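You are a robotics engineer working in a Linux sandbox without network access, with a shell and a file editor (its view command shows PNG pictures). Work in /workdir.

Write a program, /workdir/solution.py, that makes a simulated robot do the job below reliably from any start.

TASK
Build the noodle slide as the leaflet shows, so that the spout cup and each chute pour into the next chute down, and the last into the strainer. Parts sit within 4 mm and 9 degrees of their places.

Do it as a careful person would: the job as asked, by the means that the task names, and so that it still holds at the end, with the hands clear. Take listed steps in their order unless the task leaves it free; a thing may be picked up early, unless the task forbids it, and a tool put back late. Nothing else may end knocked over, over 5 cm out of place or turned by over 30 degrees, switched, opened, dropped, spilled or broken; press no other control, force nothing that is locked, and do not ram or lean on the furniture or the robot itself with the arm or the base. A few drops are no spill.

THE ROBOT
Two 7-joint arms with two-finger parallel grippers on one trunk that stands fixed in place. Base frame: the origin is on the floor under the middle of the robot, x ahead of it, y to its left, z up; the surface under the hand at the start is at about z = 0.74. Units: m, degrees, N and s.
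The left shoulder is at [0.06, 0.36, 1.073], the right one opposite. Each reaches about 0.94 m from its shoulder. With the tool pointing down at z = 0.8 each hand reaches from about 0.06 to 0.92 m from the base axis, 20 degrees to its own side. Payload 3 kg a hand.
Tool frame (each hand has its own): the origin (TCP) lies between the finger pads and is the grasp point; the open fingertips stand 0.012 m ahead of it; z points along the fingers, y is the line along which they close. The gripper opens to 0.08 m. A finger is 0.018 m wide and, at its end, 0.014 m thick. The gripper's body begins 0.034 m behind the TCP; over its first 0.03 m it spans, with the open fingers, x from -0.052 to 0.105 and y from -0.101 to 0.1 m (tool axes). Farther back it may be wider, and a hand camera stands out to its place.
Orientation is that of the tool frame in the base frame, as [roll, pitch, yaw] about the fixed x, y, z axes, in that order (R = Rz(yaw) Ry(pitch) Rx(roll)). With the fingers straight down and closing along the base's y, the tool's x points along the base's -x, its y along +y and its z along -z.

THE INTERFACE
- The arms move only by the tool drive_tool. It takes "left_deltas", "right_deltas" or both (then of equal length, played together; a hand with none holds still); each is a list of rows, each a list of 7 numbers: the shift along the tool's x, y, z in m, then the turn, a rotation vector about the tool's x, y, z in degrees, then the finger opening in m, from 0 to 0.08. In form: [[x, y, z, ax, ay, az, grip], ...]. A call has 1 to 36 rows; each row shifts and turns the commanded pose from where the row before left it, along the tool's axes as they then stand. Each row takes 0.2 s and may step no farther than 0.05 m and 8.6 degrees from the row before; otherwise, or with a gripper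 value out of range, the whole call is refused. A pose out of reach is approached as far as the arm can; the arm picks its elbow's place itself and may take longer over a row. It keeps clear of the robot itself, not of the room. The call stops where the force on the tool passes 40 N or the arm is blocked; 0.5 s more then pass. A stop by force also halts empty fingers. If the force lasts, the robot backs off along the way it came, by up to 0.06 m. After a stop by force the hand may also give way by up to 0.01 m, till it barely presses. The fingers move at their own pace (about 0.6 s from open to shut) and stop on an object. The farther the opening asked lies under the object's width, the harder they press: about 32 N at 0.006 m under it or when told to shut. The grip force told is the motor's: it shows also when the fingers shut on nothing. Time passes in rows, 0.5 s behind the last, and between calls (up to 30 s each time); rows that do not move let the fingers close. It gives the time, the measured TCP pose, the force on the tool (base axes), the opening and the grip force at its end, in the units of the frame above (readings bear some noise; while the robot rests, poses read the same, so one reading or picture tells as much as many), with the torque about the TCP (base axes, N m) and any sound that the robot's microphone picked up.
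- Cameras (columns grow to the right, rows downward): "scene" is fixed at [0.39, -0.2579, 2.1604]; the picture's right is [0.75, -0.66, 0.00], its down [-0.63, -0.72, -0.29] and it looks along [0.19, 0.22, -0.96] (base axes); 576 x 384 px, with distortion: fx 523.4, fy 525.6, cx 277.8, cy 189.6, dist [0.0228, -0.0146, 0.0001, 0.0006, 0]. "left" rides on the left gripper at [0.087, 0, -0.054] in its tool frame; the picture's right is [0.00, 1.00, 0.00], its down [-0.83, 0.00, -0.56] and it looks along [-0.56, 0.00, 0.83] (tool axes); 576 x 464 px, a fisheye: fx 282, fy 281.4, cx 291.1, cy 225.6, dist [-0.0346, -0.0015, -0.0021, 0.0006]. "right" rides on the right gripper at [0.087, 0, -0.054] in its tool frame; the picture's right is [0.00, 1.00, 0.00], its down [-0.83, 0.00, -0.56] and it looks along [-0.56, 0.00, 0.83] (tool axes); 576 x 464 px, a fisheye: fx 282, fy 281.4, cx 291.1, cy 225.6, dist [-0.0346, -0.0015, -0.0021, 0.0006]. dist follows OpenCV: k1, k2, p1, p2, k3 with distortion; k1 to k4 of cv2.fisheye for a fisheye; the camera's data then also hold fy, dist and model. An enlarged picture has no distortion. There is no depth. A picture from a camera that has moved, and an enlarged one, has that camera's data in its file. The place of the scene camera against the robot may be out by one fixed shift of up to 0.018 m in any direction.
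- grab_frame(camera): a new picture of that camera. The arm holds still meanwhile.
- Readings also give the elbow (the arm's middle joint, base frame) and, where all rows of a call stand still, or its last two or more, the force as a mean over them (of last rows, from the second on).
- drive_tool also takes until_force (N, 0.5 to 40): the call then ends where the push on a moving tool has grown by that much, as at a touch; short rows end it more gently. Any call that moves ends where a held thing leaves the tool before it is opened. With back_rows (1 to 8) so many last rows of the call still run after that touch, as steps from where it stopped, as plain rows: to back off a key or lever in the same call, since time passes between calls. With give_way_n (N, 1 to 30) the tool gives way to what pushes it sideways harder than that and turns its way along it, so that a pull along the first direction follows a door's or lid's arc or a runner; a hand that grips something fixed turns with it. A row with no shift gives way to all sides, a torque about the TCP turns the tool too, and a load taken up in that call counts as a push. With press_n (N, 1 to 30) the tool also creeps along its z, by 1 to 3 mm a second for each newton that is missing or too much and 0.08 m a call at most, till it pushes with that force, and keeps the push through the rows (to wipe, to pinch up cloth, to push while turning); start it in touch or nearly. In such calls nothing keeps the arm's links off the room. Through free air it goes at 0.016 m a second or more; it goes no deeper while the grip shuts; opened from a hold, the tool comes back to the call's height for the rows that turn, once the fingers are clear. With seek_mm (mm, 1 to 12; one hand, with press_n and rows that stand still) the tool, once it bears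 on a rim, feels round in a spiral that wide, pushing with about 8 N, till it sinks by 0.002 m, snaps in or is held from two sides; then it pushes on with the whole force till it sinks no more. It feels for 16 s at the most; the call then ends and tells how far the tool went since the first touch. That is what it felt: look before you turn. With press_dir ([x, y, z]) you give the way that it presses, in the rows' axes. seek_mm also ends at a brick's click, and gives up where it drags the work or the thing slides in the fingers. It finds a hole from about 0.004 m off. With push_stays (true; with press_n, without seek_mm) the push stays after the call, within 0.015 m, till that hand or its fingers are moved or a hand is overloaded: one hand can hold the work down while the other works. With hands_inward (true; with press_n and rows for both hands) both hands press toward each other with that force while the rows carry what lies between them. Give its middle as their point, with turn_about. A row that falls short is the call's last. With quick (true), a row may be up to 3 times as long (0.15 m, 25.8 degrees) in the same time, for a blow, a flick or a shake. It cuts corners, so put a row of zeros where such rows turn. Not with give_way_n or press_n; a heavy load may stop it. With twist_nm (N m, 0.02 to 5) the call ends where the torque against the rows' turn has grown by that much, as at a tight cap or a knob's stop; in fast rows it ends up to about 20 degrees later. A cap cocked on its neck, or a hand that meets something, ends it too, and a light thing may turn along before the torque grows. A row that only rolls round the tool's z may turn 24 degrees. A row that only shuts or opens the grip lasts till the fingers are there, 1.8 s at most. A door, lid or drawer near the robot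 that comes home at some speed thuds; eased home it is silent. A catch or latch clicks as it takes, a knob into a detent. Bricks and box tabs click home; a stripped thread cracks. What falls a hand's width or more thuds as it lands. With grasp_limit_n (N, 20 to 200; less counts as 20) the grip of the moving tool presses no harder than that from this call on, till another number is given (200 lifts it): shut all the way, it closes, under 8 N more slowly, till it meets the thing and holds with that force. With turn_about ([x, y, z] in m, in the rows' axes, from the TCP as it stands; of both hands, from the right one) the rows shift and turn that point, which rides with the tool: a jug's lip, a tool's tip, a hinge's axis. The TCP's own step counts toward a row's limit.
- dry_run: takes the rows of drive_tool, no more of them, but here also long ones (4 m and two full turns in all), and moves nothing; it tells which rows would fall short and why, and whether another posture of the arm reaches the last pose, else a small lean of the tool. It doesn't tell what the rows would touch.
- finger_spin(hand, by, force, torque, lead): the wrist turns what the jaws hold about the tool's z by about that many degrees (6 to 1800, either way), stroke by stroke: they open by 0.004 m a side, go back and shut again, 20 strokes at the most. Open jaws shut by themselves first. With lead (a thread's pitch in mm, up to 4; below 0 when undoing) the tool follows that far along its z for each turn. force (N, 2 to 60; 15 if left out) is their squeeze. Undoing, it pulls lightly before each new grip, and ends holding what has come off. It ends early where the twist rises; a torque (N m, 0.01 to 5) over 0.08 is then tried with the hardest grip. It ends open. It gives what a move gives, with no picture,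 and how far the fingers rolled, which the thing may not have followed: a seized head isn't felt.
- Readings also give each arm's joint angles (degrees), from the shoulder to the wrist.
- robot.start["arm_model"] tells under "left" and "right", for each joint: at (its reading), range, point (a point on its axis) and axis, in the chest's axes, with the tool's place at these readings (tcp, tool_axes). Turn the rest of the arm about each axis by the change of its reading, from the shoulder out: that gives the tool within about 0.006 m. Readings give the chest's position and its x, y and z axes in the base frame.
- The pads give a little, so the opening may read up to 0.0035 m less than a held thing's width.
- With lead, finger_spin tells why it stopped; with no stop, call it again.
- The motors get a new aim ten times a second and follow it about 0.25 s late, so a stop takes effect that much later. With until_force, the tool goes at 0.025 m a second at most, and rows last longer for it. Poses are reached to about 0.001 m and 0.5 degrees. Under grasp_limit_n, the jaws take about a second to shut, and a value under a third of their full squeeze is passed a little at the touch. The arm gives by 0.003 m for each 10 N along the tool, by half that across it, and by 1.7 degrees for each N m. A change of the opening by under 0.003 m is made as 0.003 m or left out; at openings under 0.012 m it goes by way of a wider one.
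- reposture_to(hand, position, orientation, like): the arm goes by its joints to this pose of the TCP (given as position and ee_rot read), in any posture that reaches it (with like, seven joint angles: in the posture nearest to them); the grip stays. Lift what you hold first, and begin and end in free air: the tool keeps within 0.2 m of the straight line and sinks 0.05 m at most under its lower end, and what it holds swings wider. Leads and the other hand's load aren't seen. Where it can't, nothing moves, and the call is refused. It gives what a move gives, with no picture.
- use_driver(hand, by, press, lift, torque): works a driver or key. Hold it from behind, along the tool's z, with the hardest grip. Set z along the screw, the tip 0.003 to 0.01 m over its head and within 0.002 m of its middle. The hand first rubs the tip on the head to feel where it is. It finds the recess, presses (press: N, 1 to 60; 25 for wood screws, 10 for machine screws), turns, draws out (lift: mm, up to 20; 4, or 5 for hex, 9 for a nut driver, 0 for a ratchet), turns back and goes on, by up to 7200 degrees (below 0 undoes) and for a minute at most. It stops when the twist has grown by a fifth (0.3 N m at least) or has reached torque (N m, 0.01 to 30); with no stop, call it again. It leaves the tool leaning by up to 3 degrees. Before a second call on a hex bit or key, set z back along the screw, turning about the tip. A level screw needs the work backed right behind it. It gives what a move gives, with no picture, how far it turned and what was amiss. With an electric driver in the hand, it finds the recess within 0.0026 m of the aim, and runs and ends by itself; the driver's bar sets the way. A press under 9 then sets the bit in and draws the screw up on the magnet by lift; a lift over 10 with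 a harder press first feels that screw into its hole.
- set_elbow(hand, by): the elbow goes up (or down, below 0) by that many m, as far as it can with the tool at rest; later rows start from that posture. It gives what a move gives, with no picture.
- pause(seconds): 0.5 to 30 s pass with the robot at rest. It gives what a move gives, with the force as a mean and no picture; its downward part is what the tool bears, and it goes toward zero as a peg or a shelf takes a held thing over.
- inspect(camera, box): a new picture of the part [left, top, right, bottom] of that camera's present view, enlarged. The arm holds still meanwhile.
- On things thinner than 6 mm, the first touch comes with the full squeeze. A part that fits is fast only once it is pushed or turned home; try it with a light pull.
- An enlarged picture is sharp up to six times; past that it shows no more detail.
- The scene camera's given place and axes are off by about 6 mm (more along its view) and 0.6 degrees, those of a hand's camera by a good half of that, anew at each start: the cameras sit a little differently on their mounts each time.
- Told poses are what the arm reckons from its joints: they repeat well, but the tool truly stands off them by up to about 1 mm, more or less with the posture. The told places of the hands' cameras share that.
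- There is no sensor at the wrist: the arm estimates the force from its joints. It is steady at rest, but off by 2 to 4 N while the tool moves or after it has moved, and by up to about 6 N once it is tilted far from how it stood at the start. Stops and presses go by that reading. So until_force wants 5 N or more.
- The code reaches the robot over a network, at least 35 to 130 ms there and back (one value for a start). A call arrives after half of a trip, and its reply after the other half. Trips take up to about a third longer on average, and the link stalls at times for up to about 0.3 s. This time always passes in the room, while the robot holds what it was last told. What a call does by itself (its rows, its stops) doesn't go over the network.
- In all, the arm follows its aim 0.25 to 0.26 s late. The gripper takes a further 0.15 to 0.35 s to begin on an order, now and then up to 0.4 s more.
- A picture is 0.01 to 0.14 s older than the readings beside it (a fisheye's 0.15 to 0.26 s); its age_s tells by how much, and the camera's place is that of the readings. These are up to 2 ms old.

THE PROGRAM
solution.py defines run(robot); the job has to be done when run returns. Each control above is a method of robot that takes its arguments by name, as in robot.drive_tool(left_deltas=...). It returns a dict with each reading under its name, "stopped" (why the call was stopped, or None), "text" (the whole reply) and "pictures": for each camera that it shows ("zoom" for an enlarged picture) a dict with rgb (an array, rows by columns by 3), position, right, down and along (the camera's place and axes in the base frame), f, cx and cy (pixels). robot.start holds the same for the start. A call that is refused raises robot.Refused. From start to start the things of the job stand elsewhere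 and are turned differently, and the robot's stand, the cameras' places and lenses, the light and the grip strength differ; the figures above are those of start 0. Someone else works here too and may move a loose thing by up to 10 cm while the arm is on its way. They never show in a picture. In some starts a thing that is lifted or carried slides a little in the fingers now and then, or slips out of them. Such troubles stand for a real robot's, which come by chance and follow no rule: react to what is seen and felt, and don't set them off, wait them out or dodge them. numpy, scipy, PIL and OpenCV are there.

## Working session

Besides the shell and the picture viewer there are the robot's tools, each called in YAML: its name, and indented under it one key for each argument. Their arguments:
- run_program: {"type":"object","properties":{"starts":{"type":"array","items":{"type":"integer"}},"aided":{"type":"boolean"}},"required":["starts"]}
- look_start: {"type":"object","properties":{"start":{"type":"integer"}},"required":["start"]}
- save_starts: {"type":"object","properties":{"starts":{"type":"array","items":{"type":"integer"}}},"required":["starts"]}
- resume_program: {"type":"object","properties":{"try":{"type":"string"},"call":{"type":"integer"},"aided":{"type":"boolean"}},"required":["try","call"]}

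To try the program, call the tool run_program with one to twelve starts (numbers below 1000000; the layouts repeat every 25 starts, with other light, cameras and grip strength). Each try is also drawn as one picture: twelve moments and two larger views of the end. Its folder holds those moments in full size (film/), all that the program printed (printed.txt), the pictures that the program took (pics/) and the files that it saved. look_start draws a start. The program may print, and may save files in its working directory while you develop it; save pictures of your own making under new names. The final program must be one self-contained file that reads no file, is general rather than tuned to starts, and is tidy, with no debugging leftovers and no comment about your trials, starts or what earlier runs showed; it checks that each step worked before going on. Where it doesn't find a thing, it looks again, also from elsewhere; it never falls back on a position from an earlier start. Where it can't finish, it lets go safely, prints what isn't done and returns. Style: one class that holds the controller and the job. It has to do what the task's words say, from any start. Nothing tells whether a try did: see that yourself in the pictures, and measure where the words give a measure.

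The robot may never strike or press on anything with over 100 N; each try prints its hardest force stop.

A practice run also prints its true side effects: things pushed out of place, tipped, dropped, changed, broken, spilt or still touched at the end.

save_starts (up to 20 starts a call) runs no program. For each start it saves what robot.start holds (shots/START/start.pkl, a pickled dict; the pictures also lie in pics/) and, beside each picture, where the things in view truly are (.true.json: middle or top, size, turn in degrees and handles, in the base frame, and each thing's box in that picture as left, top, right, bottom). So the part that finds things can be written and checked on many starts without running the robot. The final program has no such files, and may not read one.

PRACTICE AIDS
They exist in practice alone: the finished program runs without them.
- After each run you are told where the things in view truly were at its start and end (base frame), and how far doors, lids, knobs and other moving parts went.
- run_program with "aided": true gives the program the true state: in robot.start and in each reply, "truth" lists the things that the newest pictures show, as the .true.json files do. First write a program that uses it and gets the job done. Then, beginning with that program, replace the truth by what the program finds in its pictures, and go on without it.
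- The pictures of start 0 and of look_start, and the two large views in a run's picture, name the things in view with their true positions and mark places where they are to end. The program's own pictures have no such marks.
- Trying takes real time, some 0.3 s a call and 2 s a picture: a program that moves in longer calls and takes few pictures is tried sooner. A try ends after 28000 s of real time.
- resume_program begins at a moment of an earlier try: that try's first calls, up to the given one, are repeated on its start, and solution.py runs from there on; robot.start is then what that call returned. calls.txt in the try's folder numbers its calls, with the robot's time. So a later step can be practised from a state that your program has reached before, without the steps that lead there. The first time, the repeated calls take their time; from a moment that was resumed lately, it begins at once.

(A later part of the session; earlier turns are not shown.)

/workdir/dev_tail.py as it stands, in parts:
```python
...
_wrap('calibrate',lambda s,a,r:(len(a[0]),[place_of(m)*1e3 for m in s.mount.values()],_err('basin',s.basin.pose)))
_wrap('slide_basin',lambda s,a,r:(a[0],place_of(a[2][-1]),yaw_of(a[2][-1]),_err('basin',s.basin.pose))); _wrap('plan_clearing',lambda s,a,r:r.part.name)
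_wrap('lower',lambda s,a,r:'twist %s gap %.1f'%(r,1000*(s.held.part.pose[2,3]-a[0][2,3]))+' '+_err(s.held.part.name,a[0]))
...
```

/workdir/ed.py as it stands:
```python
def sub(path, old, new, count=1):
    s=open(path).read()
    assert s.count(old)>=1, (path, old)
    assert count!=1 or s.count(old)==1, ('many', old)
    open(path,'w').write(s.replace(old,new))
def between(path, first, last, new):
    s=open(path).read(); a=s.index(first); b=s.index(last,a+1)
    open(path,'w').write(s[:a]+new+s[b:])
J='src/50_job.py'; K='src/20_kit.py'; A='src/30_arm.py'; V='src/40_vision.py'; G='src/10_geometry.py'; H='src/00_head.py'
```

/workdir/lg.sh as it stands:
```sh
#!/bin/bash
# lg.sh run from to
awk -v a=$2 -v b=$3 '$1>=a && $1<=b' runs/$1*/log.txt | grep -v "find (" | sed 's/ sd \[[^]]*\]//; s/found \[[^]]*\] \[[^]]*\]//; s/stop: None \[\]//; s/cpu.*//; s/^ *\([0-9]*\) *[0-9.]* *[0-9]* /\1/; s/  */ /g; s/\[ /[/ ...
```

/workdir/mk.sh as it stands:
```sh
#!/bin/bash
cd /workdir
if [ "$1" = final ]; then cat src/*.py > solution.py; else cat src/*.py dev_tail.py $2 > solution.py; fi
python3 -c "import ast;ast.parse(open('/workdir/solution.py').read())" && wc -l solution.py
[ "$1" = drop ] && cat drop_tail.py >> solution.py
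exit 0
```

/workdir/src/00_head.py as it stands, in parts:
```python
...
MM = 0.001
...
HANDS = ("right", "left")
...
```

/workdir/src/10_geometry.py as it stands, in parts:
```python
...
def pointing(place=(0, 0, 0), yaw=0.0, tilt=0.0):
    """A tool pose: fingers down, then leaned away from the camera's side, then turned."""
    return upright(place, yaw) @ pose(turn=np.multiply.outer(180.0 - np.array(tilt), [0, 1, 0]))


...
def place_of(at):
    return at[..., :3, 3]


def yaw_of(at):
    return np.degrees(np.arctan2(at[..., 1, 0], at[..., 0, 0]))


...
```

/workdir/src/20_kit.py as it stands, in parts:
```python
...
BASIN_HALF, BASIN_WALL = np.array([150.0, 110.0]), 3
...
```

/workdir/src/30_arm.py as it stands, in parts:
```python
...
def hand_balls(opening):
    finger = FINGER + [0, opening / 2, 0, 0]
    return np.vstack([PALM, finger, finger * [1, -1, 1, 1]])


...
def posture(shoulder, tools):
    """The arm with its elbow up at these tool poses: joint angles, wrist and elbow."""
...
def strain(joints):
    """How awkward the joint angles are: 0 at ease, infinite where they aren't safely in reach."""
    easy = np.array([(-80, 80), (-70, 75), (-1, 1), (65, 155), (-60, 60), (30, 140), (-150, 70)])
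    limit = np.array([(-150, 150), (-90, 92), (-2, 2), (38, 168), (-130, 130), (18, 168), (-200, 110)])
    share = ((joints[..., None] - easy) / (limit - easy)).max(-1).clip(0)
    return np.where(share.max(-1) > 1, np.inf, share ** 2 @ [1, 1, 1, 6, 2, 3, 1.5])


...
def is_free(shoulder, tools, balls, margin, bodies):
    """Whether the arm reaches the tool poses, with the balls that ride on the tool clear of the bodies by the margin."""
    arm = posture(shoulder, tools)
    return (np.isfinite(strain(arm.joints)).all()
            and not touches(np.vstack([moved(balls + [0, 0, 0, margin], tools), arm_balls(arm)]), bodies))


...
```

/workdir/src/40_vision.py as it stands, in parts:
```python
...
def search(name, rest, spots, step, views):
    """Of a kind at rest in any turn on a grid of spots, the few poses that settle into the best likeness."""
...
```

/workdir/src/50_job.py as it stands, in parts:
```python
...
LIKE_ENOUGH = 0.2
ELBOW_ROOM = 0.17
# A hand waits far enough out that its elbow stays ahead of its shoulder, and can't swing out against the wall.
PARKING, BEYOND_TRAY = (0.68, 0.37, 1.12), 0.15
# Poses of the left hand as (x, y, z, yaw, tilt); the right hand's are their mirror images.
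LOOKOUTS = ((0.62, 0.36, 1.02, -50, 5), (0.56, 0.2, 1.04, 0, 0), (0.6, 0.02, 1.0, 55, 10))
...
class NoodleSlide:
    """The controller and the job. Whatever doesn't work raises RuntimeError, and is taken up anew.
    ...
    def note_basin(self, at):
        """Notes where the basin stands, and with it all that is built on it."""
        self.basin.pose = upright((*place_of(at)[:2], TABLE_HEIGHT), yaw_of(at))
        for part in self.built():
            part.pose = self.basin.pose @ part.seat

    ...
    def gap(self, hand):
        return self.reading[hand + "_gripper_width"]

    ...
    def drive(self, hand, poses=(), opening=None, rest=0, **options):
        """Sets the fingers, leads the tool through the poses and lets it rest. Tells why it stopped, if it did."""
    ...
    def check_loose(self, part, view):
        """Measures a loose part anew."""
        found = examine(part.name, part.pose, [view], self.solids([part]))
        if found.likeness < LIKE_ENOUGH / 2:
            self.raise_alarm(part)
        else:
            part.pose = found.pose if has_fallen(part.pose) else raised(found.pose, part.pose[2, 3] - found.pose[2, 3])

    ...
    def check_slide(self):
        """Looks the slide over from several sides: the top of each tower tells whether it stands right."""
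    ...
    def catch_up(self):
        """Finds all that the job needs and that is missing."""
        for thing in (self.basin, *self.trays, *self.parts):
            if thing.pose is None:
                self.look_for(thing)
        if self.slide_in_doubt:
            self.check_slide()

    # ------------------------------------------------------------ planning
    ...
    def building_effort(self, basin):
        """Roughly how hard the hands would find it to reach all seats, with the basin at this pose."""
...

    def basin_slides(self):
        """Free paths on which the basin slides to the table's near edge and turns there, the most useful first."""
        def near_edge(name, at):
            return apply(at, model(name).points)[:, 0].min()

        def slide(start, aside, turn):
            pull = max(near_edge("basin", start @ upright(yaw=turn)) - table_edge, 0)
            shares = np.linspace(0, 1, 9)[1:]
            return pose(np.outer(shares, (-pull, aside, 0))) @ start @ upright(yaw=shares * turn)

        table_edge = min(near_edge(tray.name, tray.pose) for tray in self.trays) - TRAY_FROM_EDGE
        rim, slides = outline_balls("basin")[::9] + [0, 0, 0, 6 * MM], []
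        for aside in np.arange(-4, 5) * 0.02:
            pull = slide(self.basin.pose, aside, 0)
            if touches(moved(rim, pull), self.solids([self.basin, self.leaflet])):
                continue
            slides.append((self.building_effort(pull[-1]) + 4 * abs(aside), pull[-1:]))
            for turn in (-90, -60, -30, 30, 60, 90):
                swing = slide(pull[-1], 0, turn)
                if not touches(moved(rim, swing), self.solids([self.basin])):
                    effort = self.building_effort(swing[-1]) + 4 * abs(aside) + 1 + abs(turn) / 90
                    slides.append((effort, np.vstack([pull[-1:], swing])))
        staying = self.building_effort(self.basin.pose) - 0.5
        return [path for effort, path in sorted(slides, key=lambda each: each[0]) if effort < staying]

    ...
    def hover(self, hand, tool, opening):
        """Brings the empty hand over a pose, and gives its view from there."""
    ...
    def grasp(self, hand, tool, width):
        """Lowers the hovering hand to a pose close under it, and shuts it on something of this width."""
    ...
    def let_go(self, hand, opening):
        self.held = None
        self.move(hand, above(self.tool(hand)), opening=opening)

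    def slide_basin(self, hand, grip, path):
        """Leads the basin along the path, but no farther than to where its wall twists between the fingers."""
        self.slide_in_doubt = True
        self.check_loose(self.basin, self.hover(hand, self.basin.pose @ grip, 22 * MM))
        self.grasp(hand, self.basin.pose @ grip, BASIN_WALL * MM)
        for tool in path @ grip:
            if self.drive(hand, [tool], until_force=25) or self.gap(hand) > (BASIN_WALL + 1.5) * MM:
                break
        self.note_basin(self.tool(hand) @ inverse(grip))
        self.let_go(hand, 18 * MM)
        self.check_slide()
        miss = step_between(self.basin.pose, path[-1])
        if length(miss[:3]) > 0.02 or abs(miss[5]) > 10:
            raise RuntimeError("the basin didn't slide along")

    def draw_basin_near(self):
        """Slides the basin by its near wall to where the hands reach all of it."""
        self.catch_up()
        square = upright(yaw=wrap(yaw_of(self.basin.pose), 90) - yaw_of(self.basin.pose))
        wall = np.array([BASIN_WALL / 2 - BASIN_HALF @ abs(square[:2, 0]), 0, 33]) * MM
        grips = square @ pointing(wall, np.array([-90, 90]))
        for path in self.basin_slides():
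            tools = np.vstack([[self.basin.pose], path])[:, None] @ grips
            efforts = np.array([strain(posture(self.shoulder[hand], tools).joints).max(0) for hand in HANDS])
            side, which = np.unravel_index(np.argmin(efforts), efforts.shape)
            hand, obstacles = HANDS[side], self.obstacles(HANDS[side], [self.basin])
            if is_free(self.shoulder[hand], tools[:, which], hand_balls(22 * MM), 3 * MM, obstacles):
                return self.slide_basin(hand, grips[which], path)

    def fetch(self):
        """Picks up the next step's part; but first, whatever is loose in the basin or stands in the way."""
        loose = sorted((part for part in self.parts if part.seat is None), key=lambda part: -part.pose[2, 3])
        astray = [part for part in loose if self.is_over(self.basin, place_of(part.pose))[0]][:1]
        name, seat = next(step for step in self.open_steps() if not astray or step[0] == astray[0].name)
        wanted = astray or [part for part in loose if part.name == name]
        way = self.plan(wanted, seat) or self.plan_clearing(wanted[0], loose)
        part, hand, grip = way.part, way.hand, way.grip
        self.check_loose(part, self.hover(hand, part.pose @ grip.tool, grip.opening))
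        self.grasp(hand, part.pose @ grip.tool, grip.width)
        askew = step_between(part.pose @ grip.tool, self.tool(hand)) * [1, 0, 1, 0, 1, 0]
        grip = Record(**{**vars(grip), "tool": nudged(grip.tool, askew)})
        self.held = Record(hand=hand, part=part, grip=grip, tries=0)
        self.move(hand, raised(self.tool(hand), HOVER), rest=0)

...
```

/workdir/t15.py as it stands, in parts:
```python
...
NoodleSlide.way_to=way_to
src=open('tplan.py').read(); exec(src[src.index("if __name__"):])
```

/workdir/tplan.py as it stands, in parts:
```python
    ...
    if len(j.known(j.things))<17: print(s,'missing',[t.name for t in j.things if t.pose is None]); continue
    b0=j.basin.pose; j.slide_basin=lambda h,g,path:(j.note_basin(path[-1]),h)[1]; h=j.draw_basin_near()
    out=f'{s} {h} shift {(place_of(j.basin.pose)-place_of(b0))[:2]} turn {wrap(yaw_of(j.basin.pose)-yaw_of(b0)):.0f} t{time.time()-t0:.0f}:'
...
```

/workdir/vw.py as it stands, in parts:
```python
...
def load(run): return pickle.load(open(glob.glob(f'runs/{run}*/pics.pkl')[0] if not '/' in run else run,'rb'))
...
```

```bash
cd /workdir && ./lg.sh 031_start106 19 140 170 | grep -v "PIC\|set_elbow\|fit3\|fit2\|fit1" | head -90; echo; ./lg.sh 031_start143 19 60 170 | grep -v "PIC\|set_elbow\|fit3\|fit2\|fit1"; ./lg.sh 031_start131 19 36 170 | grep "drive"
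```

```text
22 exam basin like 0.54 share 0.78 step [-0.2 -0.7 -0. -0. 0. 0.1] err [-0.2 0.7 -0.] yaw -0.3 lean 0.0/0
23 drive left 3 {'uf': 7} [645.7 -53.9 772.4] F [1.7 0. -0.6] w 0.0216 N 0.1 
25 !!MOVED noodle basin [-56. -39. 0.] to [0.735, -0.061, 0.756] yaw -167.0 -167.0 tilt 0 foot 0.74 [('right', [0.6807, -0.5364, 1.1202]), ('left', [0.5909, -0.0945, 0.77
25 drive left 2 {'uf': 25} [590.9 -94.5 772.8] F [2.3 2.6 -0.5] w 0.003 N 21.3 
26 !!MOVED noodle basin [-5. 8. 0.] to [0.73, -0.053, 0.756] yaw -167.0 -175.0 tilt 0 foot 0.74 [('right', [0.6807, -0.5364, 1.1202]), ('left', [0.5826, -0.0656, 0.773])]
26 drive left 2 {'uf': 25} [582.6 -65.6 773.] F [0.3 3.6 -1.6] w 0.0039 N 21.3 
27 !!MOVED noodle basin [1. 8. 0.] to [0.731, -0.045, 0.756] yaw -175.0 177.0 tilt 0 foot 0.74 [('right', [0.6807, -0.5365, 1.1201]), ('left', [0.5822, -0.0367, 0.7737])]
27 drive left 2 {'uf': 25} [582.2 -36.7 773.7] F [0.5 1.1 0.] w 0.0048 N 20.8 
35 check_slide 
35 slide_basin RAISES ("the basin didn't slide along")
35 draw_basin_near RAISES ("the basin didn't slide along")
39 exam basin like 0.54 share 0.78 step [-0. -1.2 -0.3 0. -0. 0.2] err [0.2 0.4 -0.3] yaw -0.3 lean 0.0/0
40 drive left 3 {'uf': 7} [582.5 -36.4 772.5] F [0.4 1.4 -0.3] w 0.0219 N 0.0 
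42 !!MOVED noodle basin [-6. -14. 0.] to [0.724, -0.059, 0.756] yaw 177.0 179.0 tilt 0 foot 0.74 [('right', [0.6806, -0.5354, 1.1218]), ('left', [0.5757, -0.0561, 0.7725]
42 drive left 1 {'uf': 25} [575.7 -56.1 772.5] F [2.2 2.7 -0.7] w 0.0032 N 20.9 
43 !!MOVED noodle basin [1. 6. 0.] to [0.725, -0.053, 0.756] yaw 179.0 174.0 tilt 0 foot 0.74 [('right', [0.6807, -0.5356, 1.1216]), ('left', [0.5778, -0.0376, 0.7732])]
43 drive left 2 {'uf': 25} [577.8 -37.6 773.2] F [0.5 1.7 -0.9] w 0.0044 N 20.9 
44 !!MOVED noodle basin [4. 5. 0.] to [0.729, -0.048, 0.756] yaw 174.0 169.0 tilt 0 foot 0.74 [('right', [0.6808, -0.5355, 1.1216]), ('left', [0.5831, -0.019, 0.7731])]
44 drive left 1 {'uf': 25} [583.1 -19. 773.1] F [1. 0.7 -0.2] w 0.0051 N 20.9 
52 check_slide 
52 slide_basin RAISES ("the basin didn't slide along")
52 draw_basin_near RAISES ("the basin didn't slide along")
55 exam basin like 0.62 share 0.81 step [-0.3 -0. 0.2 -0.1 0.2 -0.1] err [0.4 -0. 0.2] yaw -0.3 lean 0.2/0
56 drive right 3 {'uf': 7} [583.5 -19.3 772.4] F [1.2 -0.7 -1.1] w 0.0219 N 0.0 
58 drive right 1 {'uf': 25} [583.3 -18.5 772.8] F [0.5 -0.8 -1.1] w 0.003 N 20.5 
59 !!MOVED noodle basin [0. 6. 0.] to [0.729, -0.041, 0.756] yaw 169.0 164.0 tilt 0 foot 0.74 [('right', [0.5867, -0.0004, 0.7732]), ('left', [0.682, 0.442, 1.1174])]
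59 drive right 1 {'uf': 25} [586.7 -0.4 773.2] F [2.2 0.4 -0.8] w 0.0035 N 20.6 
60 !!MOVED noodle basin [2. 6. 0.] to [0.731, -0.035, 0.756] yaw 164.0 159.0 tilt 0 foot 0.74 [('right', [0.5931, 0.0181, 0.7734]), ('left', [0.6819, 0.4422, 1.1174])]
60 drive right 2 {'uf': 25} [593.1 18.1 773.4] F [2.2 3.6 -2.7] w 0.0044 N 20.8 
61 !!MOVED noodle basin [4. 4. 0.] to [0.735, -0.031, 0.756] yaw 159.0 154.0 tilt 0 foot 0.74 [('right', [0.6015, 0.0338, 0.7731]), ('left', [0.682, 0.4421, 1.1174])]
61 drive right 1 {'uf': 25} [601.5 33.8 773.1] F [1.7 -1.5 -0.9] w 0.0053 N 21.2 
68 check_slide 
68 slide_basin RAISES ("the basin didn't slide along")
68 draw_basin_near RAISES ("the basin didn't slide along")
72 exam basin like 0.52 share 0.79 step [0.6 0.2 -0.2 0. -0. 0.1] err [-0.2 -0.4 -0.2] yaw -0.2 lean 0.0/0
73 drive left 3 {'uf': 7} [600.9 35.4 772.8] F [1.3 0.6 0.3] w 0.0221 N 0.1 
75 !!MOVED noodle basin [3. -16. 0.] to [0.737, -0.047, 0.756] yaw 154.0 155.0 tilt 0 foot 0.74 [('right', [0.6804, -0.5363, 1.1192]), ('left', [0.6023, 0.0152, 0.773])]
75 drive left 1 {'uf': 25} [602.3 15.2 773.] F [2.3 4.9 0.6] w 0.0032 N 21.0 
76 !!MOVED noodle basin [0. 5. 0.] to [0.737, -0.042, 0.756] yaw 155.0 151.0 tilt 0 foot 0.74 [('right', [0.6804, -0.5366, 1.1191]), ('left', [0.6069, 0.03, 0.773])]
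76 drive left 2 {'uf': 25} [606.9 30. 773.] F [2.4 -0.7 0.] w 0.0046 N 20.6 
84 check_slide 
84 slide_basin RAISES ("the basin didn't slide along")
84 draw_basin_near RAISES ("the basin didn't slide along")
86 exam basin like 0.59 share 0.82 step [0. -0.1 0.1 -0.1 0.1 0.1] err [0.5 -0.5 0.1] yaw 0.1 lean 0.1/0
87 drive right 3 {'uf': 7} [607.2 28.7 772.1] F [2.4 0.2 -0.3] w 0.0223 N 0.0 
89 !!MOVED noodle basin [3. -18. 1.] to [0.74, -0.06, 0.757] yaw 151.0 153.0 tilt 0 foot 0.74 [('right', [0.6084, 0.0086, 0.7737]), ('left', [0.6799, 0.4405, 1.1202])]
89 drive right 1 {'uf': 25} [608.4 8.6 773.7] F [1.8 1. -1.] w 0.0032 N 21.0 
90 !!MOVED noodle basin [-3. 7. -1.] to [0.737, -0.053, 0.756] yaw 153.0 148.0 tilt 0 foot 0.74 [('right', [0.6112, 0.0257, 0.773]), ('left', [0.6799, 0.4405, 1.1202])]
90 drive right 1 {'uf': 25} [611.2 25.7 773.] F [2.9 -0.1 -3.5] w 0.0044 N 20.9 
91 !!MOVED noodle basin [-3. 5. 0.] to [0.734, -0.048, 0.756] yaw 148.0 143.0 tilt 0 foot 0.74 [('right', [0.6158, 0.0408, 0.7732]), ('left', [0.6799, 0.4405, 1.1202])]
91 drive right 1 {'uf': 25} [615.8 40.8 773.2] F [4.3 -1.7 -3.9] w 0.0051 N 20.9 
98 check_slide 
98 slide_basin RAISES ("the basin didn't slide along")
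98 draw_basin_near RAISES ("the basin didn't slide along")
101 exam basin like 0.62 share 0.82 step [0.2 -0. 0. -0.1 0.1 0.] err [0.8 -0.2 0.] yaw -0.3 lean 0.2/0
102 drive right 3 {'uf': 7} [616.2 41.5 773.] F [1.7 0.4 -0.6] w 0.0221 N 0.0 
104 drive right 1 {'uf': 25} [616.2 41.6 773.] F [-1.3 -0.2 -0.2] w 0.003 N 21.4 
105 drive right 1 {'uf': 25} [622.5 48.9 772.9] F [2. -0.5 -0.7] w 0.003 N 20.8 
106 drive right 1 {'uf': 25} [626.3 56.8 773.] F [4. 0.5 -0.6] w 0.0037 N 20.7 
107 drive right 1 {'uf': 25} [632.2 62.4 772.8] F [2.6 -1.3 -1.2] w 0.0041 N 21.3 
108 drive right 1 {'uf': 25} [638.4 69.1 772.9] F [1.9 -2.6 -1.] w 0.0044 N 21.3 
109 drive right 1 {'uf': 25} [644.5 74.8 772.9] F [1.7 -1.3 -0.2] w 0.0048 N 21.1 
117 check_slide 
117 slide_basin RAISES ("the basin didn't slide along")
117 draw_basin_near RAISES ("the basin didn't slide along")
117 draw_basin_near 
117 plan pump right final=False effort 14.8 tilt 40 open 62/44 along 0 
119 !!MOVED water pump [54. 20. 0.] to [0.993, -0.423, 0.768] yaw 55.0 54.0 tilt 0 foot 0.74 [('right', [0.9405, -0.445, 0.8329]), ('left', [0.68, 0.4408, 1.1197])]
120 fetch RAISES ("the pump isn't where it was")
124 look_for pump 
124 plan None 
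124 plan_clearing spout cup 
126 exam spout cup like 0.42 share 1.00 step [0.7 1.3 0.2 -0. -0. -2.4] err [0.6 -0.2 0.6] yaw -1.8 lean 0.0/0
127 drive right 3 {'uf': 7} [932.7 -361.4 799.9] F [1.9 0. 0.6] w 0.072 N 0.1 
129 fetch w 53.6 err [0.4 0.1 0.1] yaw -1.6 lean 0.1/0 
134 drive right 1 {'uf': 6} [663.6 -375.2 804.] F [0.7 -1.4 -0.8] w 0.0536 N 21.1 stop: force [] 
134 lower twist 0 gap 0.6 err [0.5 -0.7 1.2] yaw -1.1 lean 0.2/2 
135 put_aside 
135 plan None 
135 plan_clearing RAISES ('there is no way to bring the pump to its seat')
135 fetch RAISES ('there is no way to bring the pump to its seat')
135 plan None 
135 plan_clearing RAISES ('there is no way to bring the pump to its seat')
135 fetch RAISES ('there is no way to bring the pump to its seat')
135 plan None 
135 plan_clearing RAISES ('there is no way to bring the pump to its seat')
135 fetch RAISES ('there is no way to bring the pump to its seat')
135 plan None 
135 plan_clearing RAISES ('there is no way to bring the pump to its seat')
135 fetch RAISES ('there is no way to bring the pump to its seat')

22 exam basin like 0.58 share 0.78 step [0.2 -1.2 -0.4 -0.1 -0. 0.1] err [0.2 -0.3 -0.4] yaw -0.2 lean 0.1/0
23 drive left 3 {'uf': 7} [660.6 59.2 773.1] F [-1.4 -0.7 0.3] w 0.0223 N 0.0 
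25 !!MOVED noodle basin [-71. -38. 0.] to [0.734, -0.012, 0.756] yaw 167.0 168.0 tilt 0 foot 0.74 [('right', [0.6801, -0.471, 1.1197]), ('left', [0.5893, 0.0191, 0.7734])
25 drive left 2 {'uf': 25} [589.3 19.1 773.4] F [1.3 2.8 -1.1] w 0.0029 N 22.7 
26 drive left 2 {'uf': 25} [590.6 36.5 773.4] F [0.2 -1.2 5.9] w 0.0037 N 22.3 
27 !!MOVED noodle basin [1. 5. 0.] to [0.733, -0.004, 0.756] yaw 162.0 157.0 tilt 0 foot 0.74 [('right', [0.68, -0.4711, 1.1198]), ('left', [0.5964, 0.0544, 0.7729])]
27 drive left 1 {'uf': 25} [596.4 54.4 772.9] F [-3. -2.6 1.7] w 0.0044 N 23.0 
28 !!MOVED noodle basin [1. 4. 0.] to [0.734, 0.0, 0.756] yaw 157.0 151.0 tilt 0 foot 0.74 [('right', [0.68, -0.4711, 1.1198]), ('left', [0.6038, 0.0721, 0.773])]
28 drive left 1 {'uf': 25} [603.8 72.1 773.] F [-1.7 -2.6 1.8] w 0.0049 N 22.9 
36 check_slide 
36 slide_basin RAISES ("the basin didn't slide along")
36 draw_basin_near RAISES ("the basin didn't slide along")
40 exam basin like 0.53 share 0.79 step [0.1 0.4 0.2 -0.1 0. 0.] err [-0.1 -0.6 0.2] yaw -0.1 lean 0.1/0
41 drive left 3 {'uf': 7} [604.8 71.5 773.2] F [-1.3 0.5 0.8] w 0.0219 N 0.0 
43 drive left 1 {'uf': 25} [604.6 71.6 773.3] F [-0.8 1. 1.] w 0.0029 N 23.0 
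44 !!MOVED noodle basin [-3. 5. 0.] to [0.731, 0.005, 0.756] yaw 151.0 146.0 tilt 0 foot 0.74 [('right', [0.6802, -0.4712, 1.121]), ('left', [0.608, 0.088, 0.7731])]
44 drive left 1 {'uf': 25} [608. 88. 773.1] F [-0.6 -3.3 3.] w 0.0036 N 23.0 
45 !!MOVED noodle basin [-3. 5. 0.] to [0.728, 0.01, 0.756] yaw 146.0 141.0 tilt 0 foot 0.74 [('right', [0.68, -0.471, 1.1212]), ('left', [0.6134, 0.1042, 0.7731])]
45 drive left 2 {'uf': 25} [613.4 104.2 773.1] F [-2.2 -0.6 4.2] w 0.0044 N 23.5 
46 drive left 1 {'uf': 25} [620.5 115.2 773.] F [-5.4 -4.3 4.4] w 0.0054 N 22.9 
53 check_slide 
53 slide_basin RAISES ("the basin didn't slide along")
53 draw_basin_near RAISES ("the basin didn't slide along")
53 draw_basin_near 
53 plan pump right final=True effort 1.3 tilt 10 open 62/44 along 0 
56 exam pump like 0.46 share 1.00 step [-0.4 0.8 0.2 0. -0.1 -0.] err [0.1 -0.6 -0.2] yaw 12.7 lean 0.1/0
57 drive right 3 {'uf': 7} [814.4 -268. 784.9] F [-0.6 1. 1.1] w 0.0621 N 0.1 
59 fetch w 44.5 err [-0. -1. -0.7] yaw 13.0 lean 0.2/0 
59 plan pump right final=True effort 1.7 tilt 10 open 62/44 along -0 
23 drive left 3 {'uf': 7} [645.3 -54. 771.9] F [0.4 2.5 0.] w 0.0223 N 0.1 
25 drive left 2 {'uf': 25} [590.1 -94.4 772.7] F [0.6 1.8 -0.9] w 0.0029 N 36.8 
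26 drive left 2 {'uf': 25} [582.5 -65.6 773.3] F [-0.7 1.6 -0.3] w 0.0029 N 37.1 
27 drive left 2 {'uf': 25} [581.7 -37.1 772.7] F [0.2 0.8 -2.1] w 0.0029 N 37.1 
28 drive left 2 {'uf': 25} [585.9 -7.9 772.8] F [-0.2 2.2 -0.2] w 0.0029 N 37.1 
29 drive left 2 {'uf': 25} [594.1 17. 773.3] F [1.5 1. -1.] w 0.0029 N 37.1 
30 drive left 2 {'uf': 25} [608.7 39.8 774.4] F [0.8 0.6 -2.7] w 0.0029 N 37.3 
31 drive left 2 {'uf': 25} [627.4 58.9 773.2] F [0.7 2.2 -3.5] w 0.0029 N 36.9 
32 drive left 2 {'uf': 25} [648.1 74. 773.5] F [1.4 2.7 -3.7] w 0.0029 N 36.7 
33 drive left 2 {'uf': 25} [672.3 83.1 772.8] F [-0.1 1.5 -1.5] w 0.0029 N 37.5 
```

```bash
cd /workdir && for d in runs/0[23]*; do [ -f $d/log.txt ] && python3 - $d <<'EOF'
import sys,re,numpy as np
L=open(sys.argv[1]+'/log.txt').read().split('\n')
for i,l in enumerate(L):
    m=re.search(r'^ *(\d+).*!!MOVED (.*?) \[(.*?)\] to \[(.*?)\] yaw (\S+) (\S+) tilt (\S+)',l)
    if not m: continue
    d=np.array(m[3].split(),float); c=np.array(m[4].split(','),float)
    nxt=' '.join(x for x in L[i:i+14] if x.split()[:1]==[m[1]])
    if 25<np.hypot(*d[:2])<110 and abs(d[2])<2 and m[7] in('0','None') and "'until_force': 25" not in nxt:
        print(sys.argv[1][5:],m[1],m[2],d[:2],'to',c[:2],'r %.3f'%np.hypot(c[0]-0.06,abs(c[1])-0.36),'dyaw',float(m[6])-float(m[5]))
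EOF
done
```

```text
021_start10 32 water pump [62. 31.] to [ 0.996 -0.482] r 0.944 dyaw -1.0
021_start11 74 relish dish [ 3. 70.] to [ 0.639 -0.383] r 0.579 dyaw 5.0
021_start12 46 noodle strainer [ 15. -72.] to [ 0.69  -0.232] r 0.643 dyaw -1.0
023_start11 150 bamboo chute [-29. -91.] to [0.679 0.205] r 0.638 dyaw 5.0
023_start20 19 noodle basin [ 83. -18.] to [ 0.875 -0.085] r 0.860 dyaw 0.0
025_start13 153 bamboo chute [-35. -23.] to [0.601 0.235] r 0.555 dyaw 0.0
029_start135 26 noodle basin [ 58. -38.] to [ 0.774 -0.13 ] r 0.750 dyaw -357.0
031_start106 119 water pump [54. 20.] to [ 0.993 -0.423] r 0.935 dyaw -1.0
```

```bash
cd /workdir && cat > e4.py <<'EOF'
from ed import *
sub(J,'''ELBOW_ROOM = 0.17
''','''ELBOW_ROOM = 0.17
# A wall twists out of a weak pinch; to turn the basin, the fingers stand askew across it like a fork.
FORK_ANGLE, FORK_OPENING = 45, 20.5 * MM
''')
between(J,'    def basin_slides','        def near_edge','''    def basin_slides(self):
        """Free slides to the table's near edge as (path, turn), the most useful first: a pull, then maybe a swing."""
''')
sub(J,'''            slides.append((self.building_effort(pull[-1]) + 4 * abs(aside), pull[-1:]))
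''','''            slides.append((self.building_effort(pull[-1]) + 4 * abs(aside), pull[-1:], 0))
''')
sub(J,'''slides.append((effort, np.vstack([pull[-1:], swing])))''','''slides.append((effort, np.vstack([pull[-1:], swing]), turn))''')
sub(J,'''        return [path for effort, path in sorted(slides, key=lambda each: each[0]) if effort < staying]''',
'''        return [slide for effort, *slide in sorted(slides, key=lambda each: each[0]) if effort < staying]''')
between(J,'    def slide_basin','        self.check_slide()\n        miss','''    def slide_basin(self, hand, path, pinch, fork):
        """Pulls the basin to the path's first pose by a pinch, and swings it through the others by the fork."""
        self.slide_in_doubt = True
        self.check_loose(self.basin, self.hover(hand, self.basin.pose @ pinch, 22 * MM))
        self.grasp(hand, self.basin.pose @ pinch, BASIN_WALL * MM)
        if not self.drive(hand, path[:1] @ pinch, until_force=25) and len(path) > 1:
            self.drive(hand, path @ fork, FORK_OPENING, until_force=25)
        self.note_basin(path[-1])
        self.let_go(hand, self.gap(hand) + 12 * MM)
''')
between(J,'        grips = square @ pointing(wall','    def fetch','''        for path, turn in self.basin_slides():
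            pinches, forks = square @ pointing(wall, np.add.outer([0, np.sign(turn) * FORK_ANGLE], [-90, 90]))
            tools = np.vstack([[self.basin.pose @ pinches, path[0] @ pinches], path[:, None] @ forks])
            efforts = np.array([strain(posture(self.shoulder[hand], tools).joints).max(0) for hand in HANDS])
            side, which = np.unravel_index(np.argmin(efforts), efforts.shape)
            hand, obstacles = HANDS[side], self.obstacles(HANDS[side], [self.basin])
            if is_free(self.shoulder[hand], tools[:, which], hand_balls(22 * MM), 3 * MM, obstacles):
                return self.slide_basin(hand, path, pinches[which], forks[which])

''')
sub('dev_tail.py',"(a[0],place_of(a[2][-1]),yaw_of(a[2][-1]),","(a[0],place_of(a[1][-1]).tolist(),yaw_of(a[1][-1]),")
sub('tplan.py',"lambda h,g,path:","lambda h,path,g,f:")
EOF
python3 e4.py && python3 tplan.py 3 6 18 1 && sed -n '/def basin_slides/,/# --.*handling/p' src/50_job.py
```

```text
3 right shift [-0.09  0.04] turn 30 t2: chute:l10/3.4 t7
6 right shift [-0.09 -0.04] turn -90 t3: pump:r-50/10.7 spout cup:r-50/4.9 t11
18 right shift [-0.09 -0.04] turn -60 t2: spout cup:r-50/6.7 t11
1 right shift [-0.13  0.  ] turn 0 t1: t6
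    def basin_slides(self):
        """Free slides to the table's near edge as (path, turn), the most useful first: a pull, then maybe a swing."""
        def near_edge(name, at):
            return apply(at, model(name).points)[:, 0].min()

        def slide(start, aside, turn):
            pull = max(near_edge("basin", start @ upright(yaw=turn)) - table_edge, 0)
            shares = np.linspace(0, 1, 9)[1:]
            return pose(np.outer(shares, (-pull, aside, 0))) @ start @ upright(yaw=shares * turn)

        table_edge = min(near_edge(tray.name, tray.pose) for tray in self.trays) - TRAY_FROM_EDGE
        rim, slides = outline_balls("basin")[::9] + [0, 0, 0, 6 * MM], []
        for aside in np.arange(-4, 5) * 0.02:
            pull = slide(self.basin.pose, aside, 0)
            if touches(moved(rim, pull), self.solids([self.basin, self.leaflet])):
                continue
            slides.append((self.building_effort(pull[-1]) + 4 * abs(aside), pull[-1:], 0))
            for turn in (-90, -60, -30, 30, 60, 90):
                swing = slide(pull[-1], 0, turn)
                if not touches(moved(rim, swing), self.solids([self.basin])):
                    effort = self.building_effort(swing[-1]) + 4 * abs(aside) + 1 + abs(turn) / 90
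                    slides.append((effort, np.vstack([pull[-1:], swing]), turn))
        staying = self.building_effort(self.basin.pose) - 0.5
        return [slide for effort, *slide in sorted(slides, key=lambda each: each[0]) if effort < staying]

    # ------------------------------------------------------------ handling
```

```bash
cd /workdir && sed -i 's/return \[slide for effort, \*slide in sorted(slides, key=lambda each: each\[0\]) if effort < staying\]/return [(path, turn) for effort, path, turn in sorted(slides, key=lambda each: each[0]) if effort < staying]/' src/50_job.py && ./mk.sh && cat >> solution.py <<'EOF'
NoodleSlide.build=lambda self:None
_verdict=lambda:None
EOF
```

```text
1759 solution.py
```

run_program:
  starts: [106,143,128]
  aided: true

```text
start 106: the program ran to its end; ended at 106 s after 34 calls; force stops 0; side effects: none; picture: runs/032_start106/film.png
truly, at the start (base frame, m): noodle basin middle [0.791, -0.022, 0.756], turned -167.0 degrees; shortest pillar middle [0.793, 0.407, 0.769], turned 0.0 degrees; short pillar middle [0.737, 0.407, 0.793], turned 0.0 degrees; tall pillar middle [0.681, 0.407, 0.818], turned 0.0 degrees; tallest pillar middle [0.625, 0.407, 0.836], turned 0.0 degrees; bamboo chute middle [0.708, 0.186, 0.77], turned 0.0 degrees; bamboo chute middle [0.707, 0.262, 0.77], turned 0.0 degrees; bamboo chute middle [0.707, 0.338, 0.77], turned 0.0 degrees; spout cup middle [0.934, -0.348, 0.771], turned 84.0 degrees; spout cup lid middle [0.73, -0.44, 0.756], turned -179.0 degrees; water pump middle [0.939, -0.443, 0.768], turned 55.0 degrees; noodle strainer middle [0.762, -0.36, 0.764], turned -98.0 degrees; relish dish middle [0.646, -0.307, 0.757], turned 10.0 degrees; relish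 dish middle [0.607, -0.447, 0.757], turned -59.0 degrees; cream tray middle [0.709, 0.292, 0.747], turned 0.0 degrees; blue tray middle [0.734, -0.385, 0.747], turned -89.0 degrees
truly, at the end (base frame, m): noodle basin middle [0.7, -0.065, 0.756], turned 100.0 degrees; shortest pillar middle [0.793, 0.407, 0.769], turned 0.0 degrees; short pillar middle [0.737, 0.407, 0.793], turned 0.0 degrees; tall pillar middle [0.681, 0.407, 0.818], turned 0.0 degrees; tallest pillar middle [0.625, 0.407, 0.836], turned 0.0 degrees; bamboo chute middle [0.708, 0.186, 0.77], turned 0.0 degrees; bamboo chute middle [0.707, 0.262, 0.77], turned 0.0 degrees; bamboo chute middle [0.707, 0.338, 0.77], turned 0.0 degrees; spout cup middle [0.934, -0.348, 0.771], turned 84.0 degrees; spout cup lid middle [0.73, -0.44, 0.756], turned -179.0 degrees; water pump middle [0.939, -0.443, 0.768], turned 55.0 degrees; noodle strainer middle [0.762, -0.36, 0.764], turned -98.0 degrees; relish dish middle [0.646, -0.307, 0.757], turned 10.0 degrees; relish dish middle [0.607, -0.447, 0.757], turned -59.0 degrees; cream tray middle [0.709, 0.292, 0.747], turned 0.0 degrees; blue tray middle [0.734, -0.385, 0.747], turned -89.0 degrees
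The noodle slide is built.

start 143: the program ran to its end; ended at 100 s after 34 calls; force stops 0; side effects: none; picture: runs/032_start143/film.png
truly, at the start (base frame, m): noodle basin middle [0.805, 0.026, 0.756], turned 167.0 degrees; shortest pillar middle [0.783, 0.457, 0.769], turned -1.0 degrees; short pillar middle [0.727, 0.458, 0.793], turned -1.0 degrees; tall pillar middle [0.671, 0.459, 0.818], turned -1.0 degrees; tallest pillar middle [0.615, 0.46, 0.836], turned -1.0 degrees; bamboo chute middle [0.694, 0.237, 0.77], turned -1.0 degrees; bamboo chute middle [0.695, 0.313, 0.77], turned -1.0 degrees; bamboo chute middle [0.697, 0.389, 0.77], turned -1.0 degrees; spout cup middle [0.94, -0.249, 0.771], turned 113.0 degrees; spout cup lid middle [0.762, -0.376, 0.756], turned 30.0 degrees; water pump middle [0.814, -0.267, 0.771], turned 70.0 degrees; noodle strainer middle [0.74, -0.275, 0.764], turned -180.0 degrees; relish dish middle [0.62, -0.246, 0.757], turned -58.0 degrees; relish dish middle [0.664, -0.394, 0.757], turned 49.0 degrees; cream tray middle [0.698, 0.343, 0.747], turned -1.0 degrees; blue tray middle [0.745, -0.32, 0.747], turned -90.0 degrees
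truly, at the end (base frame, m): noodle basin middle [0.7, -0.019, 0.756], turned 102.0 degrees; shortest pillar middle [0.783, 0.457, 0.769], turned -1.0 degrees; short pillar middle [0.727, 0.458, 0.793], turned -1.0 degrees; tall pillar middle [0.671, 0.459, 0.818], turned -1.0 degrees; tallest pillar middle [0.615, 0.46, 0.836], turned -1.0 degrees; bamboo chute middle [0.694, 0.237, 0.77], turned -1.0 degrees; bamboo chute middle [0.695, 0.313, 0.77], turned -1.0 degrees; bamboo chute middle [0.697, 0.389, 0.77], turned -1.0 degrees; spout cup middle [0.94, -0.249, 0.771], turned 113.0 degrees; spout cup lid middle [0.762, -0.376, 0.756], turned 30.0 degrees; water pump middle [0.814, -0.267, 0.771], turned 70.0 degrees; noodle strainer middle [0.74, -0.275, 0.764], turned -180.0 degrees; relish dish middle [0.62, -0.246, 0.757], turned -58.0 degrees; relish dish middle [0.664, -0.394, 0.757], turned 49.0 degrees; cream tray middle [0.698, 0.343, 0.747], turned -1.0 degrees; blue tray middle [0.745, -0.32, 0.747], turned -90.0 degrees
The noodle slide is built.

start 128: the program ran to its end; ended at 8 s after 2 calls; force stops 0; side effects: none; picture: runs/032_start128/film.png
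truly, at the start (base frame, m): noodle basin middle [0.827, -0.001, 0.756], turned -9.0 degrees; shortest pillar middle [0.789, 0.465, 0.769], turned 0.0 degrees; short pillar middle [0.733, 0.465, 0.793], turned 0.0 degrees; tall pillar middle [0.677, 0.465, 0.818], turned 0.0 degrees; tallest pillar middle [0.621, 0.465, 0.836], turned 0.0 degrees; bamboo chute middle [0.703, 0.244, 0.77], turned 0.0 degrees; bamboo chute middle [0.703, 0.32, 0.77], turned 0.0 degrees; bamboo chute middle [0.703, 0.396, 0.77], turned 0.0 degrees; spout cup middle [0.853, -0.244, 0.775], turned 54.0 degrees; spout cup lid middle [0.737, -0.323, 0.756], turned 177.0 degrees; water pump middle [0.811, -0.351, 0.771], turned 150.0 degrees; noodle strainer middle [0.745, -0.246, 0.764], turned 79.0 degrees; relish dish middle [0.654, -0.237, 0.757], turned 122.0 degrees; relish dish middle [0.655, -0.313, 0.757], turned 107.0 degrees; blue tray middle [0.745, -0.268, 0.747], turned -93.0 degrees
truly, at the end (base frame, m): noodle basin middle [0.827, -0.001, 0.756], turned -9.0 degrees; shortest pillar middle [0.789, 0.465, 0.769], turned 0.0 degrees; short pillar middle [0.733, 0.465, 0.793], turned 0.0 degrees; tall pillar middle [0.677, 0.465, 0.818], turned 0.0 degrees; tallest pillar middle [0.621, 0.465, 0.836], turned 0.0 degrees; bamboo chute middle [0.703, 0.244, 0.77], turned 0.0 degrees; bamboo chute middle [0.703, 0.32, 0.77], turned 0.0 degrees; bamboo chute middle [0.703, 0.396, 0.77], turned 0.0 degrees; spout cup middle [0.853, -0.244, 0.775], turned 54.0 degrees; spout cup lid middle [0.737, -0.323, 0.756], turned 177.0 degrees; water pump middle [0.811, -0.351, 0.771], turned 150.0 degrees; noodle strainer middle [0.745, -0.246, 0.764], turned 79.0 degrees; relish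 dish middle [0.654, -0.237, 0.757], turned 122.0 degrees; relish dish middle [0.655, -0.313, 0.757], turned 107.0 degrees; blue tray middle [0.745, -0.268, 0.747], turned -93.0 degrees
Trouble: the left hand has no free way.
Trouble: the left hand has no free way.
Not done: pump, strainer, dish, dish, shortest pillar, chute, short pillar, chute, tall pillar, chute, tallest pillar, spout cup, lid
```

```bash
cd /workdir && for r in 106 143 128; do ./lg.sh 032_start$r 23 60 150 | grep -v "PIC\|set_elbow\|fit3\|fit2\|fit1"; done
```

```text
23 drive right 3 {'uf': 7} [646. -54.3 773.3] F [2. -0.1 -0.7] w 0.0216 N 0.1 
25 !!MOVED noodle basin [-56. -38. 0.] to [0.735, -0.06, 0.756] yaw -167.0 -167.0 tilt 0 foot 0.74 [('right', [0.5912, -0.0945, 0.7737]), ('left', [0.
25 drive right 2 {'uf': 25} [591.2 -94.5 773.7] F [4.9 0.7 2.3] w 0.003 N 21.2 
26 !!MOVED noodle basin [-35. -5. 0.] to [0.7, -0.065, 0.756] yaw -167.0 100.0 tilt 0 foot 0.74 [('right', [0.6729, 0.0815, 0.7724]), ('left', [0.6787
26 drive right 31 {'uf': 25} [672.9 81.5 772.4] F [1.5 0. 4.1] w 0.02 N 17.0 
33 check_slide 
33 slide_basin ('right', [0.7050647761612802, -0.0623356127328621, 0.74], np.float64(102.65148166214722), 'err [0.5 0.4 0.] yaw 0.6 lean 0.0/0') 
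33 draw_basin_near 
33 put_aside 
34 withdraw 
34 wall 157 
23 drive right 3 {'uf': 7} [660.8 59.7 772.2] F [-0.1 0.5 1.2] w 0.0223 N 0.1 
25 !!MOVED noodle basin [-72. -40. 0.] to [0.733, -0.014, 0.756] yaw 167.0 167.0 tilt 0 foot 0.74 [('right', [0.588, 0.0191, 0.7729]), ('left', [0.682
25 drive right 2 {'uf': 25} [588. 19.1 772.9] F [0.3 2.2 1.4] w 0.0029 N 23.5 
26 !!MOVED noodle basin [-33. -5. 0.] to [0.7, -0.019, 0.756] yaw 167.0 102.0 tilt 0 foot 0.74 [('right', [0.6686, 0.1256, 0.7735]), ('left', [0.6824,
26 drive right 23 {'uf': 25} [668.6 125.6 773.5] F [-0.3 -1. 1.3] w 0.0185 N 17.9 
33 check_slide 
33 slide_basin ('right', [0.7095464775042499, -0.015644389281030967, 0.74], np.float64(106.71619369316834), 'err [0.1 -0.7 0.] yaw -0.4 lean 0.0/0') 
33 draw_basin_near 
33 put_aside 
34 withdraw 
34 wall 146 
```

```bash
cd /workdir && cat runs/032_start128/log.txt | cut -c1-200; ls shots | tr '\n' ' '
```

```text
   1    3.8     4   drive left 2 {'until_force': 8} [ 274.1  580.7 1132.9] F [ 0.7 -1.  -1.2] w 0.08 N 0.0 stop: None []  
   1    3.8     4  survey RAISES RuntimeError('the left hand has no free way')
   1    3.8     5  survey RAISES RuntimeError('the left hand has no free way')
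   1    3.8     6  survey RAISES RuntimeError('the left hand has no free way')
   1    3.8     6  put_aside  cpu 0.0
   2    7.7    11  withdraw RAISES RuntimeError('the left hand has no free way')
   2    7.7    12  withdraw RAISES RuntimeError('the left hand has no free way')
   2    7.7    13  withdraw RAISES RuntimeError('the left hand has no free way')
   2    7.7    14  withdraw RAISES RuntimeError('the left hand has no free way')
   2    7.7    14  wall 14 cpu 7
0 1 10 11 12 13 14 15 16 17 18 19 2 20 21 22 23 24 3 4 5 6 7 8 9 
```

save_starts:
  starts: [128]

```text
shots/128: start.pkl, pics/000_scene.true.json, pics/000_right.true.json, pics/000_left.true.json
```

```bash
cd /workdir && python3 - <<'EOF'
import pickle,glob,numpy as np
for s in list(range(25))+[128]:
    st=pickle.load(open(f'shots/{s}/start.pkl','rb'))
    print(s,st['left_position'],np.round(st['left_ee_rot']).tolist(),st['right_position'],np.round(st['right_ee_rot']).tolist(),st['chest position'])
print(st['left_joint angles'],st['left_elbow'])
EOF
```

```text
0 [0.4477, 0.2824, 1.0421] [-180.0, 0.0, -180.0] [0.6541, -0.1684, 1.0035] [-180.0, 0.0, -180.0] [-0.0001, 0.0, 1.0729]
1 [0.4703, 0.2661, 1.0838] [180.0, 0.0, 180.0] [0.4066, -0.0575, 1.0772] [180.0, 0.0, 180.0] [0.0002, -0.0, 1.0729]
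2 [0.5737, 0.2418, 1.0079] [-180.0, -0.0, -180.0] [0.6076, -0.2401, 1.0561] [-180.0, 0.0, 180.0] [-0.0, 0.0, 1.073]
3 [0.5718, 0.3182, 0.9877] [180.0, 0.0, 180.0] [0.5389, -0.1907, 0.9884] [180.0, 0.0, 180.0] [-0.0002, 0.0002, 1.0728]
4 [0.5667, 0.1997, 1.0436] [-180.0, 0.0, 180.0] [0.5991, -0.3444, 1.048] [-180.0, 0.0, 180.0] [-0.0001, 0.0001, 1.0731]
5 [0.6318, 0.1017, 1.0729] [180.0, 0.0, -180.0] [0.48, -0.3236, 1.0689] [-180.0, -0.0, 180.0] [0.0, 0.0, 1.0729]
6 [0.6556, 0.228, 0.9922] [180.0, 0.0, 180.0] [0.5395, -0.1945, 1.0565] [-180.0, 0.0, -180.0] [-0.0001, -0.0001, 1.073]
7 [0.5952, 0.3123, 1.0547] [180.0, 0.0, 180.0] [0.4941, -0.1501, 1.048] [180.0, -0.0, 180.0] [0.0, 0.0001, 1.0733]
8 [0.5012, 0.1692, 0.9912] [-180.0, -0.0, -180.0] [0.6107, -0.2709, 1.0336] [-180.0, 0.0, -180.0] [0.0002, 0.0001, 1.073]
9 [0.6153, 0.2643, 1.0086] [180.0, 0.0, 180.0] [0.6111, -0.2652, 1.0019] [180.0, 0.0, -180.0] [-0.0001, 0.0002, 1.073]
10 [0.5953, 0.1439, 1.0748] [180.0, 0.0, 180.0] [0.467, -0.2755, 1.0858] [180.0, 0.0, -180.0] [0.0002, 0.0003, 1.0731]
11 [0.5378, 0.1345, 1.0072] [180.0, 0.0, 180.0] [0.5687, -0.3139, 1.0286] [180.0, 0.0, -180.0] [-0.0, 0.0, 1.0729]
12 [0.5393, 0.3307, 1.0869] [-180.0, 0.0, -180.0] [0.5007, -0.1767, 1.0356] [180.0, 0.0, 180.0] [-0.0, 0.0001, 1.0731]
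13 [0.5235, 0.1818, 1.0117] [-180.0, 0.0, 180.0] [0.5944, -0.2965, 0.9969] [-180.0, 0.0, 180.0] [0.0001, -0.0001, 1.0731]
14 [0.5732, 0.2333, 1.0751] [180.0, 0.0, 180.0] [0.5514, -0.2852, 1.0158] [180.0, 0.0, 180.0] [-0.0, -0.0, 1.073]
15 [0.5063, 0.2289, 1.0697] [180.0, 0.0, -180.0] [0.5858, -0.1345, 1.0428] [-180.0, 0.0, 180.0] [-0.0002, 0.0, 1.0729]
16 [0.598, 0.3237, 0.9909] [180.0, 0.0, 180.0] [0.5805, -0.2091, 1.0253] [180.0, 0.0, 180.0] [-0.0, 0.0002, 1.0729]
17 [0.5806, 0.3678, 1.0678] [-180.0, 0.0, -180.0] [0.4764, -0.2004, 0.9826] [180.0, 0.0, 180.0] [0.0001, 0.0, 1.073]
18 [0.5751, 0.2185, 1.0762] [180.0, -0.0, 180.0] [0.4908, -0.1884, 1.0885] [-180.0, -0.0, 180.0] [0.0001, -0.0001, 1.0728]
19 [0.5123, 0.2235, 1.0725] [-180.0, 0.0, 180.0] [0.5862, -0.2104, 1.0646] [180.0, 0.0, 180.0] [0.0, 0.0002, 1.073]
20 [0.63, 0.1548, 1.0782] [180.0, 0.0, -180.0] [0.5574, -0.252, 1.0507] [-180.0, 0.0, 180.0] [0.0001, 0.0001, 1.073]
21 [0.6142, 0.2713, 0.9849] [180.0, 0.0, -180.0] [0.5786, -0.2466, 1.078] [180.0, 0.0, 180.0] [-0.0, 0.0, 1.0732]
22 [0.5578, 0.1374, 1.0708] [180.0, 0.0, -180.0] [0.4927, -0.35, 0.9861] [-180.0, 0.0, 180.0] [-0.0001, -0.0001, 1.0731]
23 [0.5879, 0.2172, 1.0173] [180.0, 0.0, 180.0] [0.4642, -0.2739, 1.0143] [-180.0, 0.0, -180.0] [-0.0001, 0.0001, 1.0733]
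24 [0.6098, 0.309, 0.9984] [-180.0, 0.0, 180.0] [0.5812, -0.1442, 1.0508] [180.0, 0.0, 180.0] [-0.0001, -0.0002, 1.0729]
128 [0.2743, 0.5812, 1.0832] [180.0, 0.0, 180.0] [0.6361, -0.286, 1.0268] [-180.0, 0.0, 180.0] [-0.0001, 0.0001, 1.0731]
[-43.7, -45.6, -1.9, 156.9, -1.5, 68.6, -44.6] [-0.063, 0.246, 1.3529]
```

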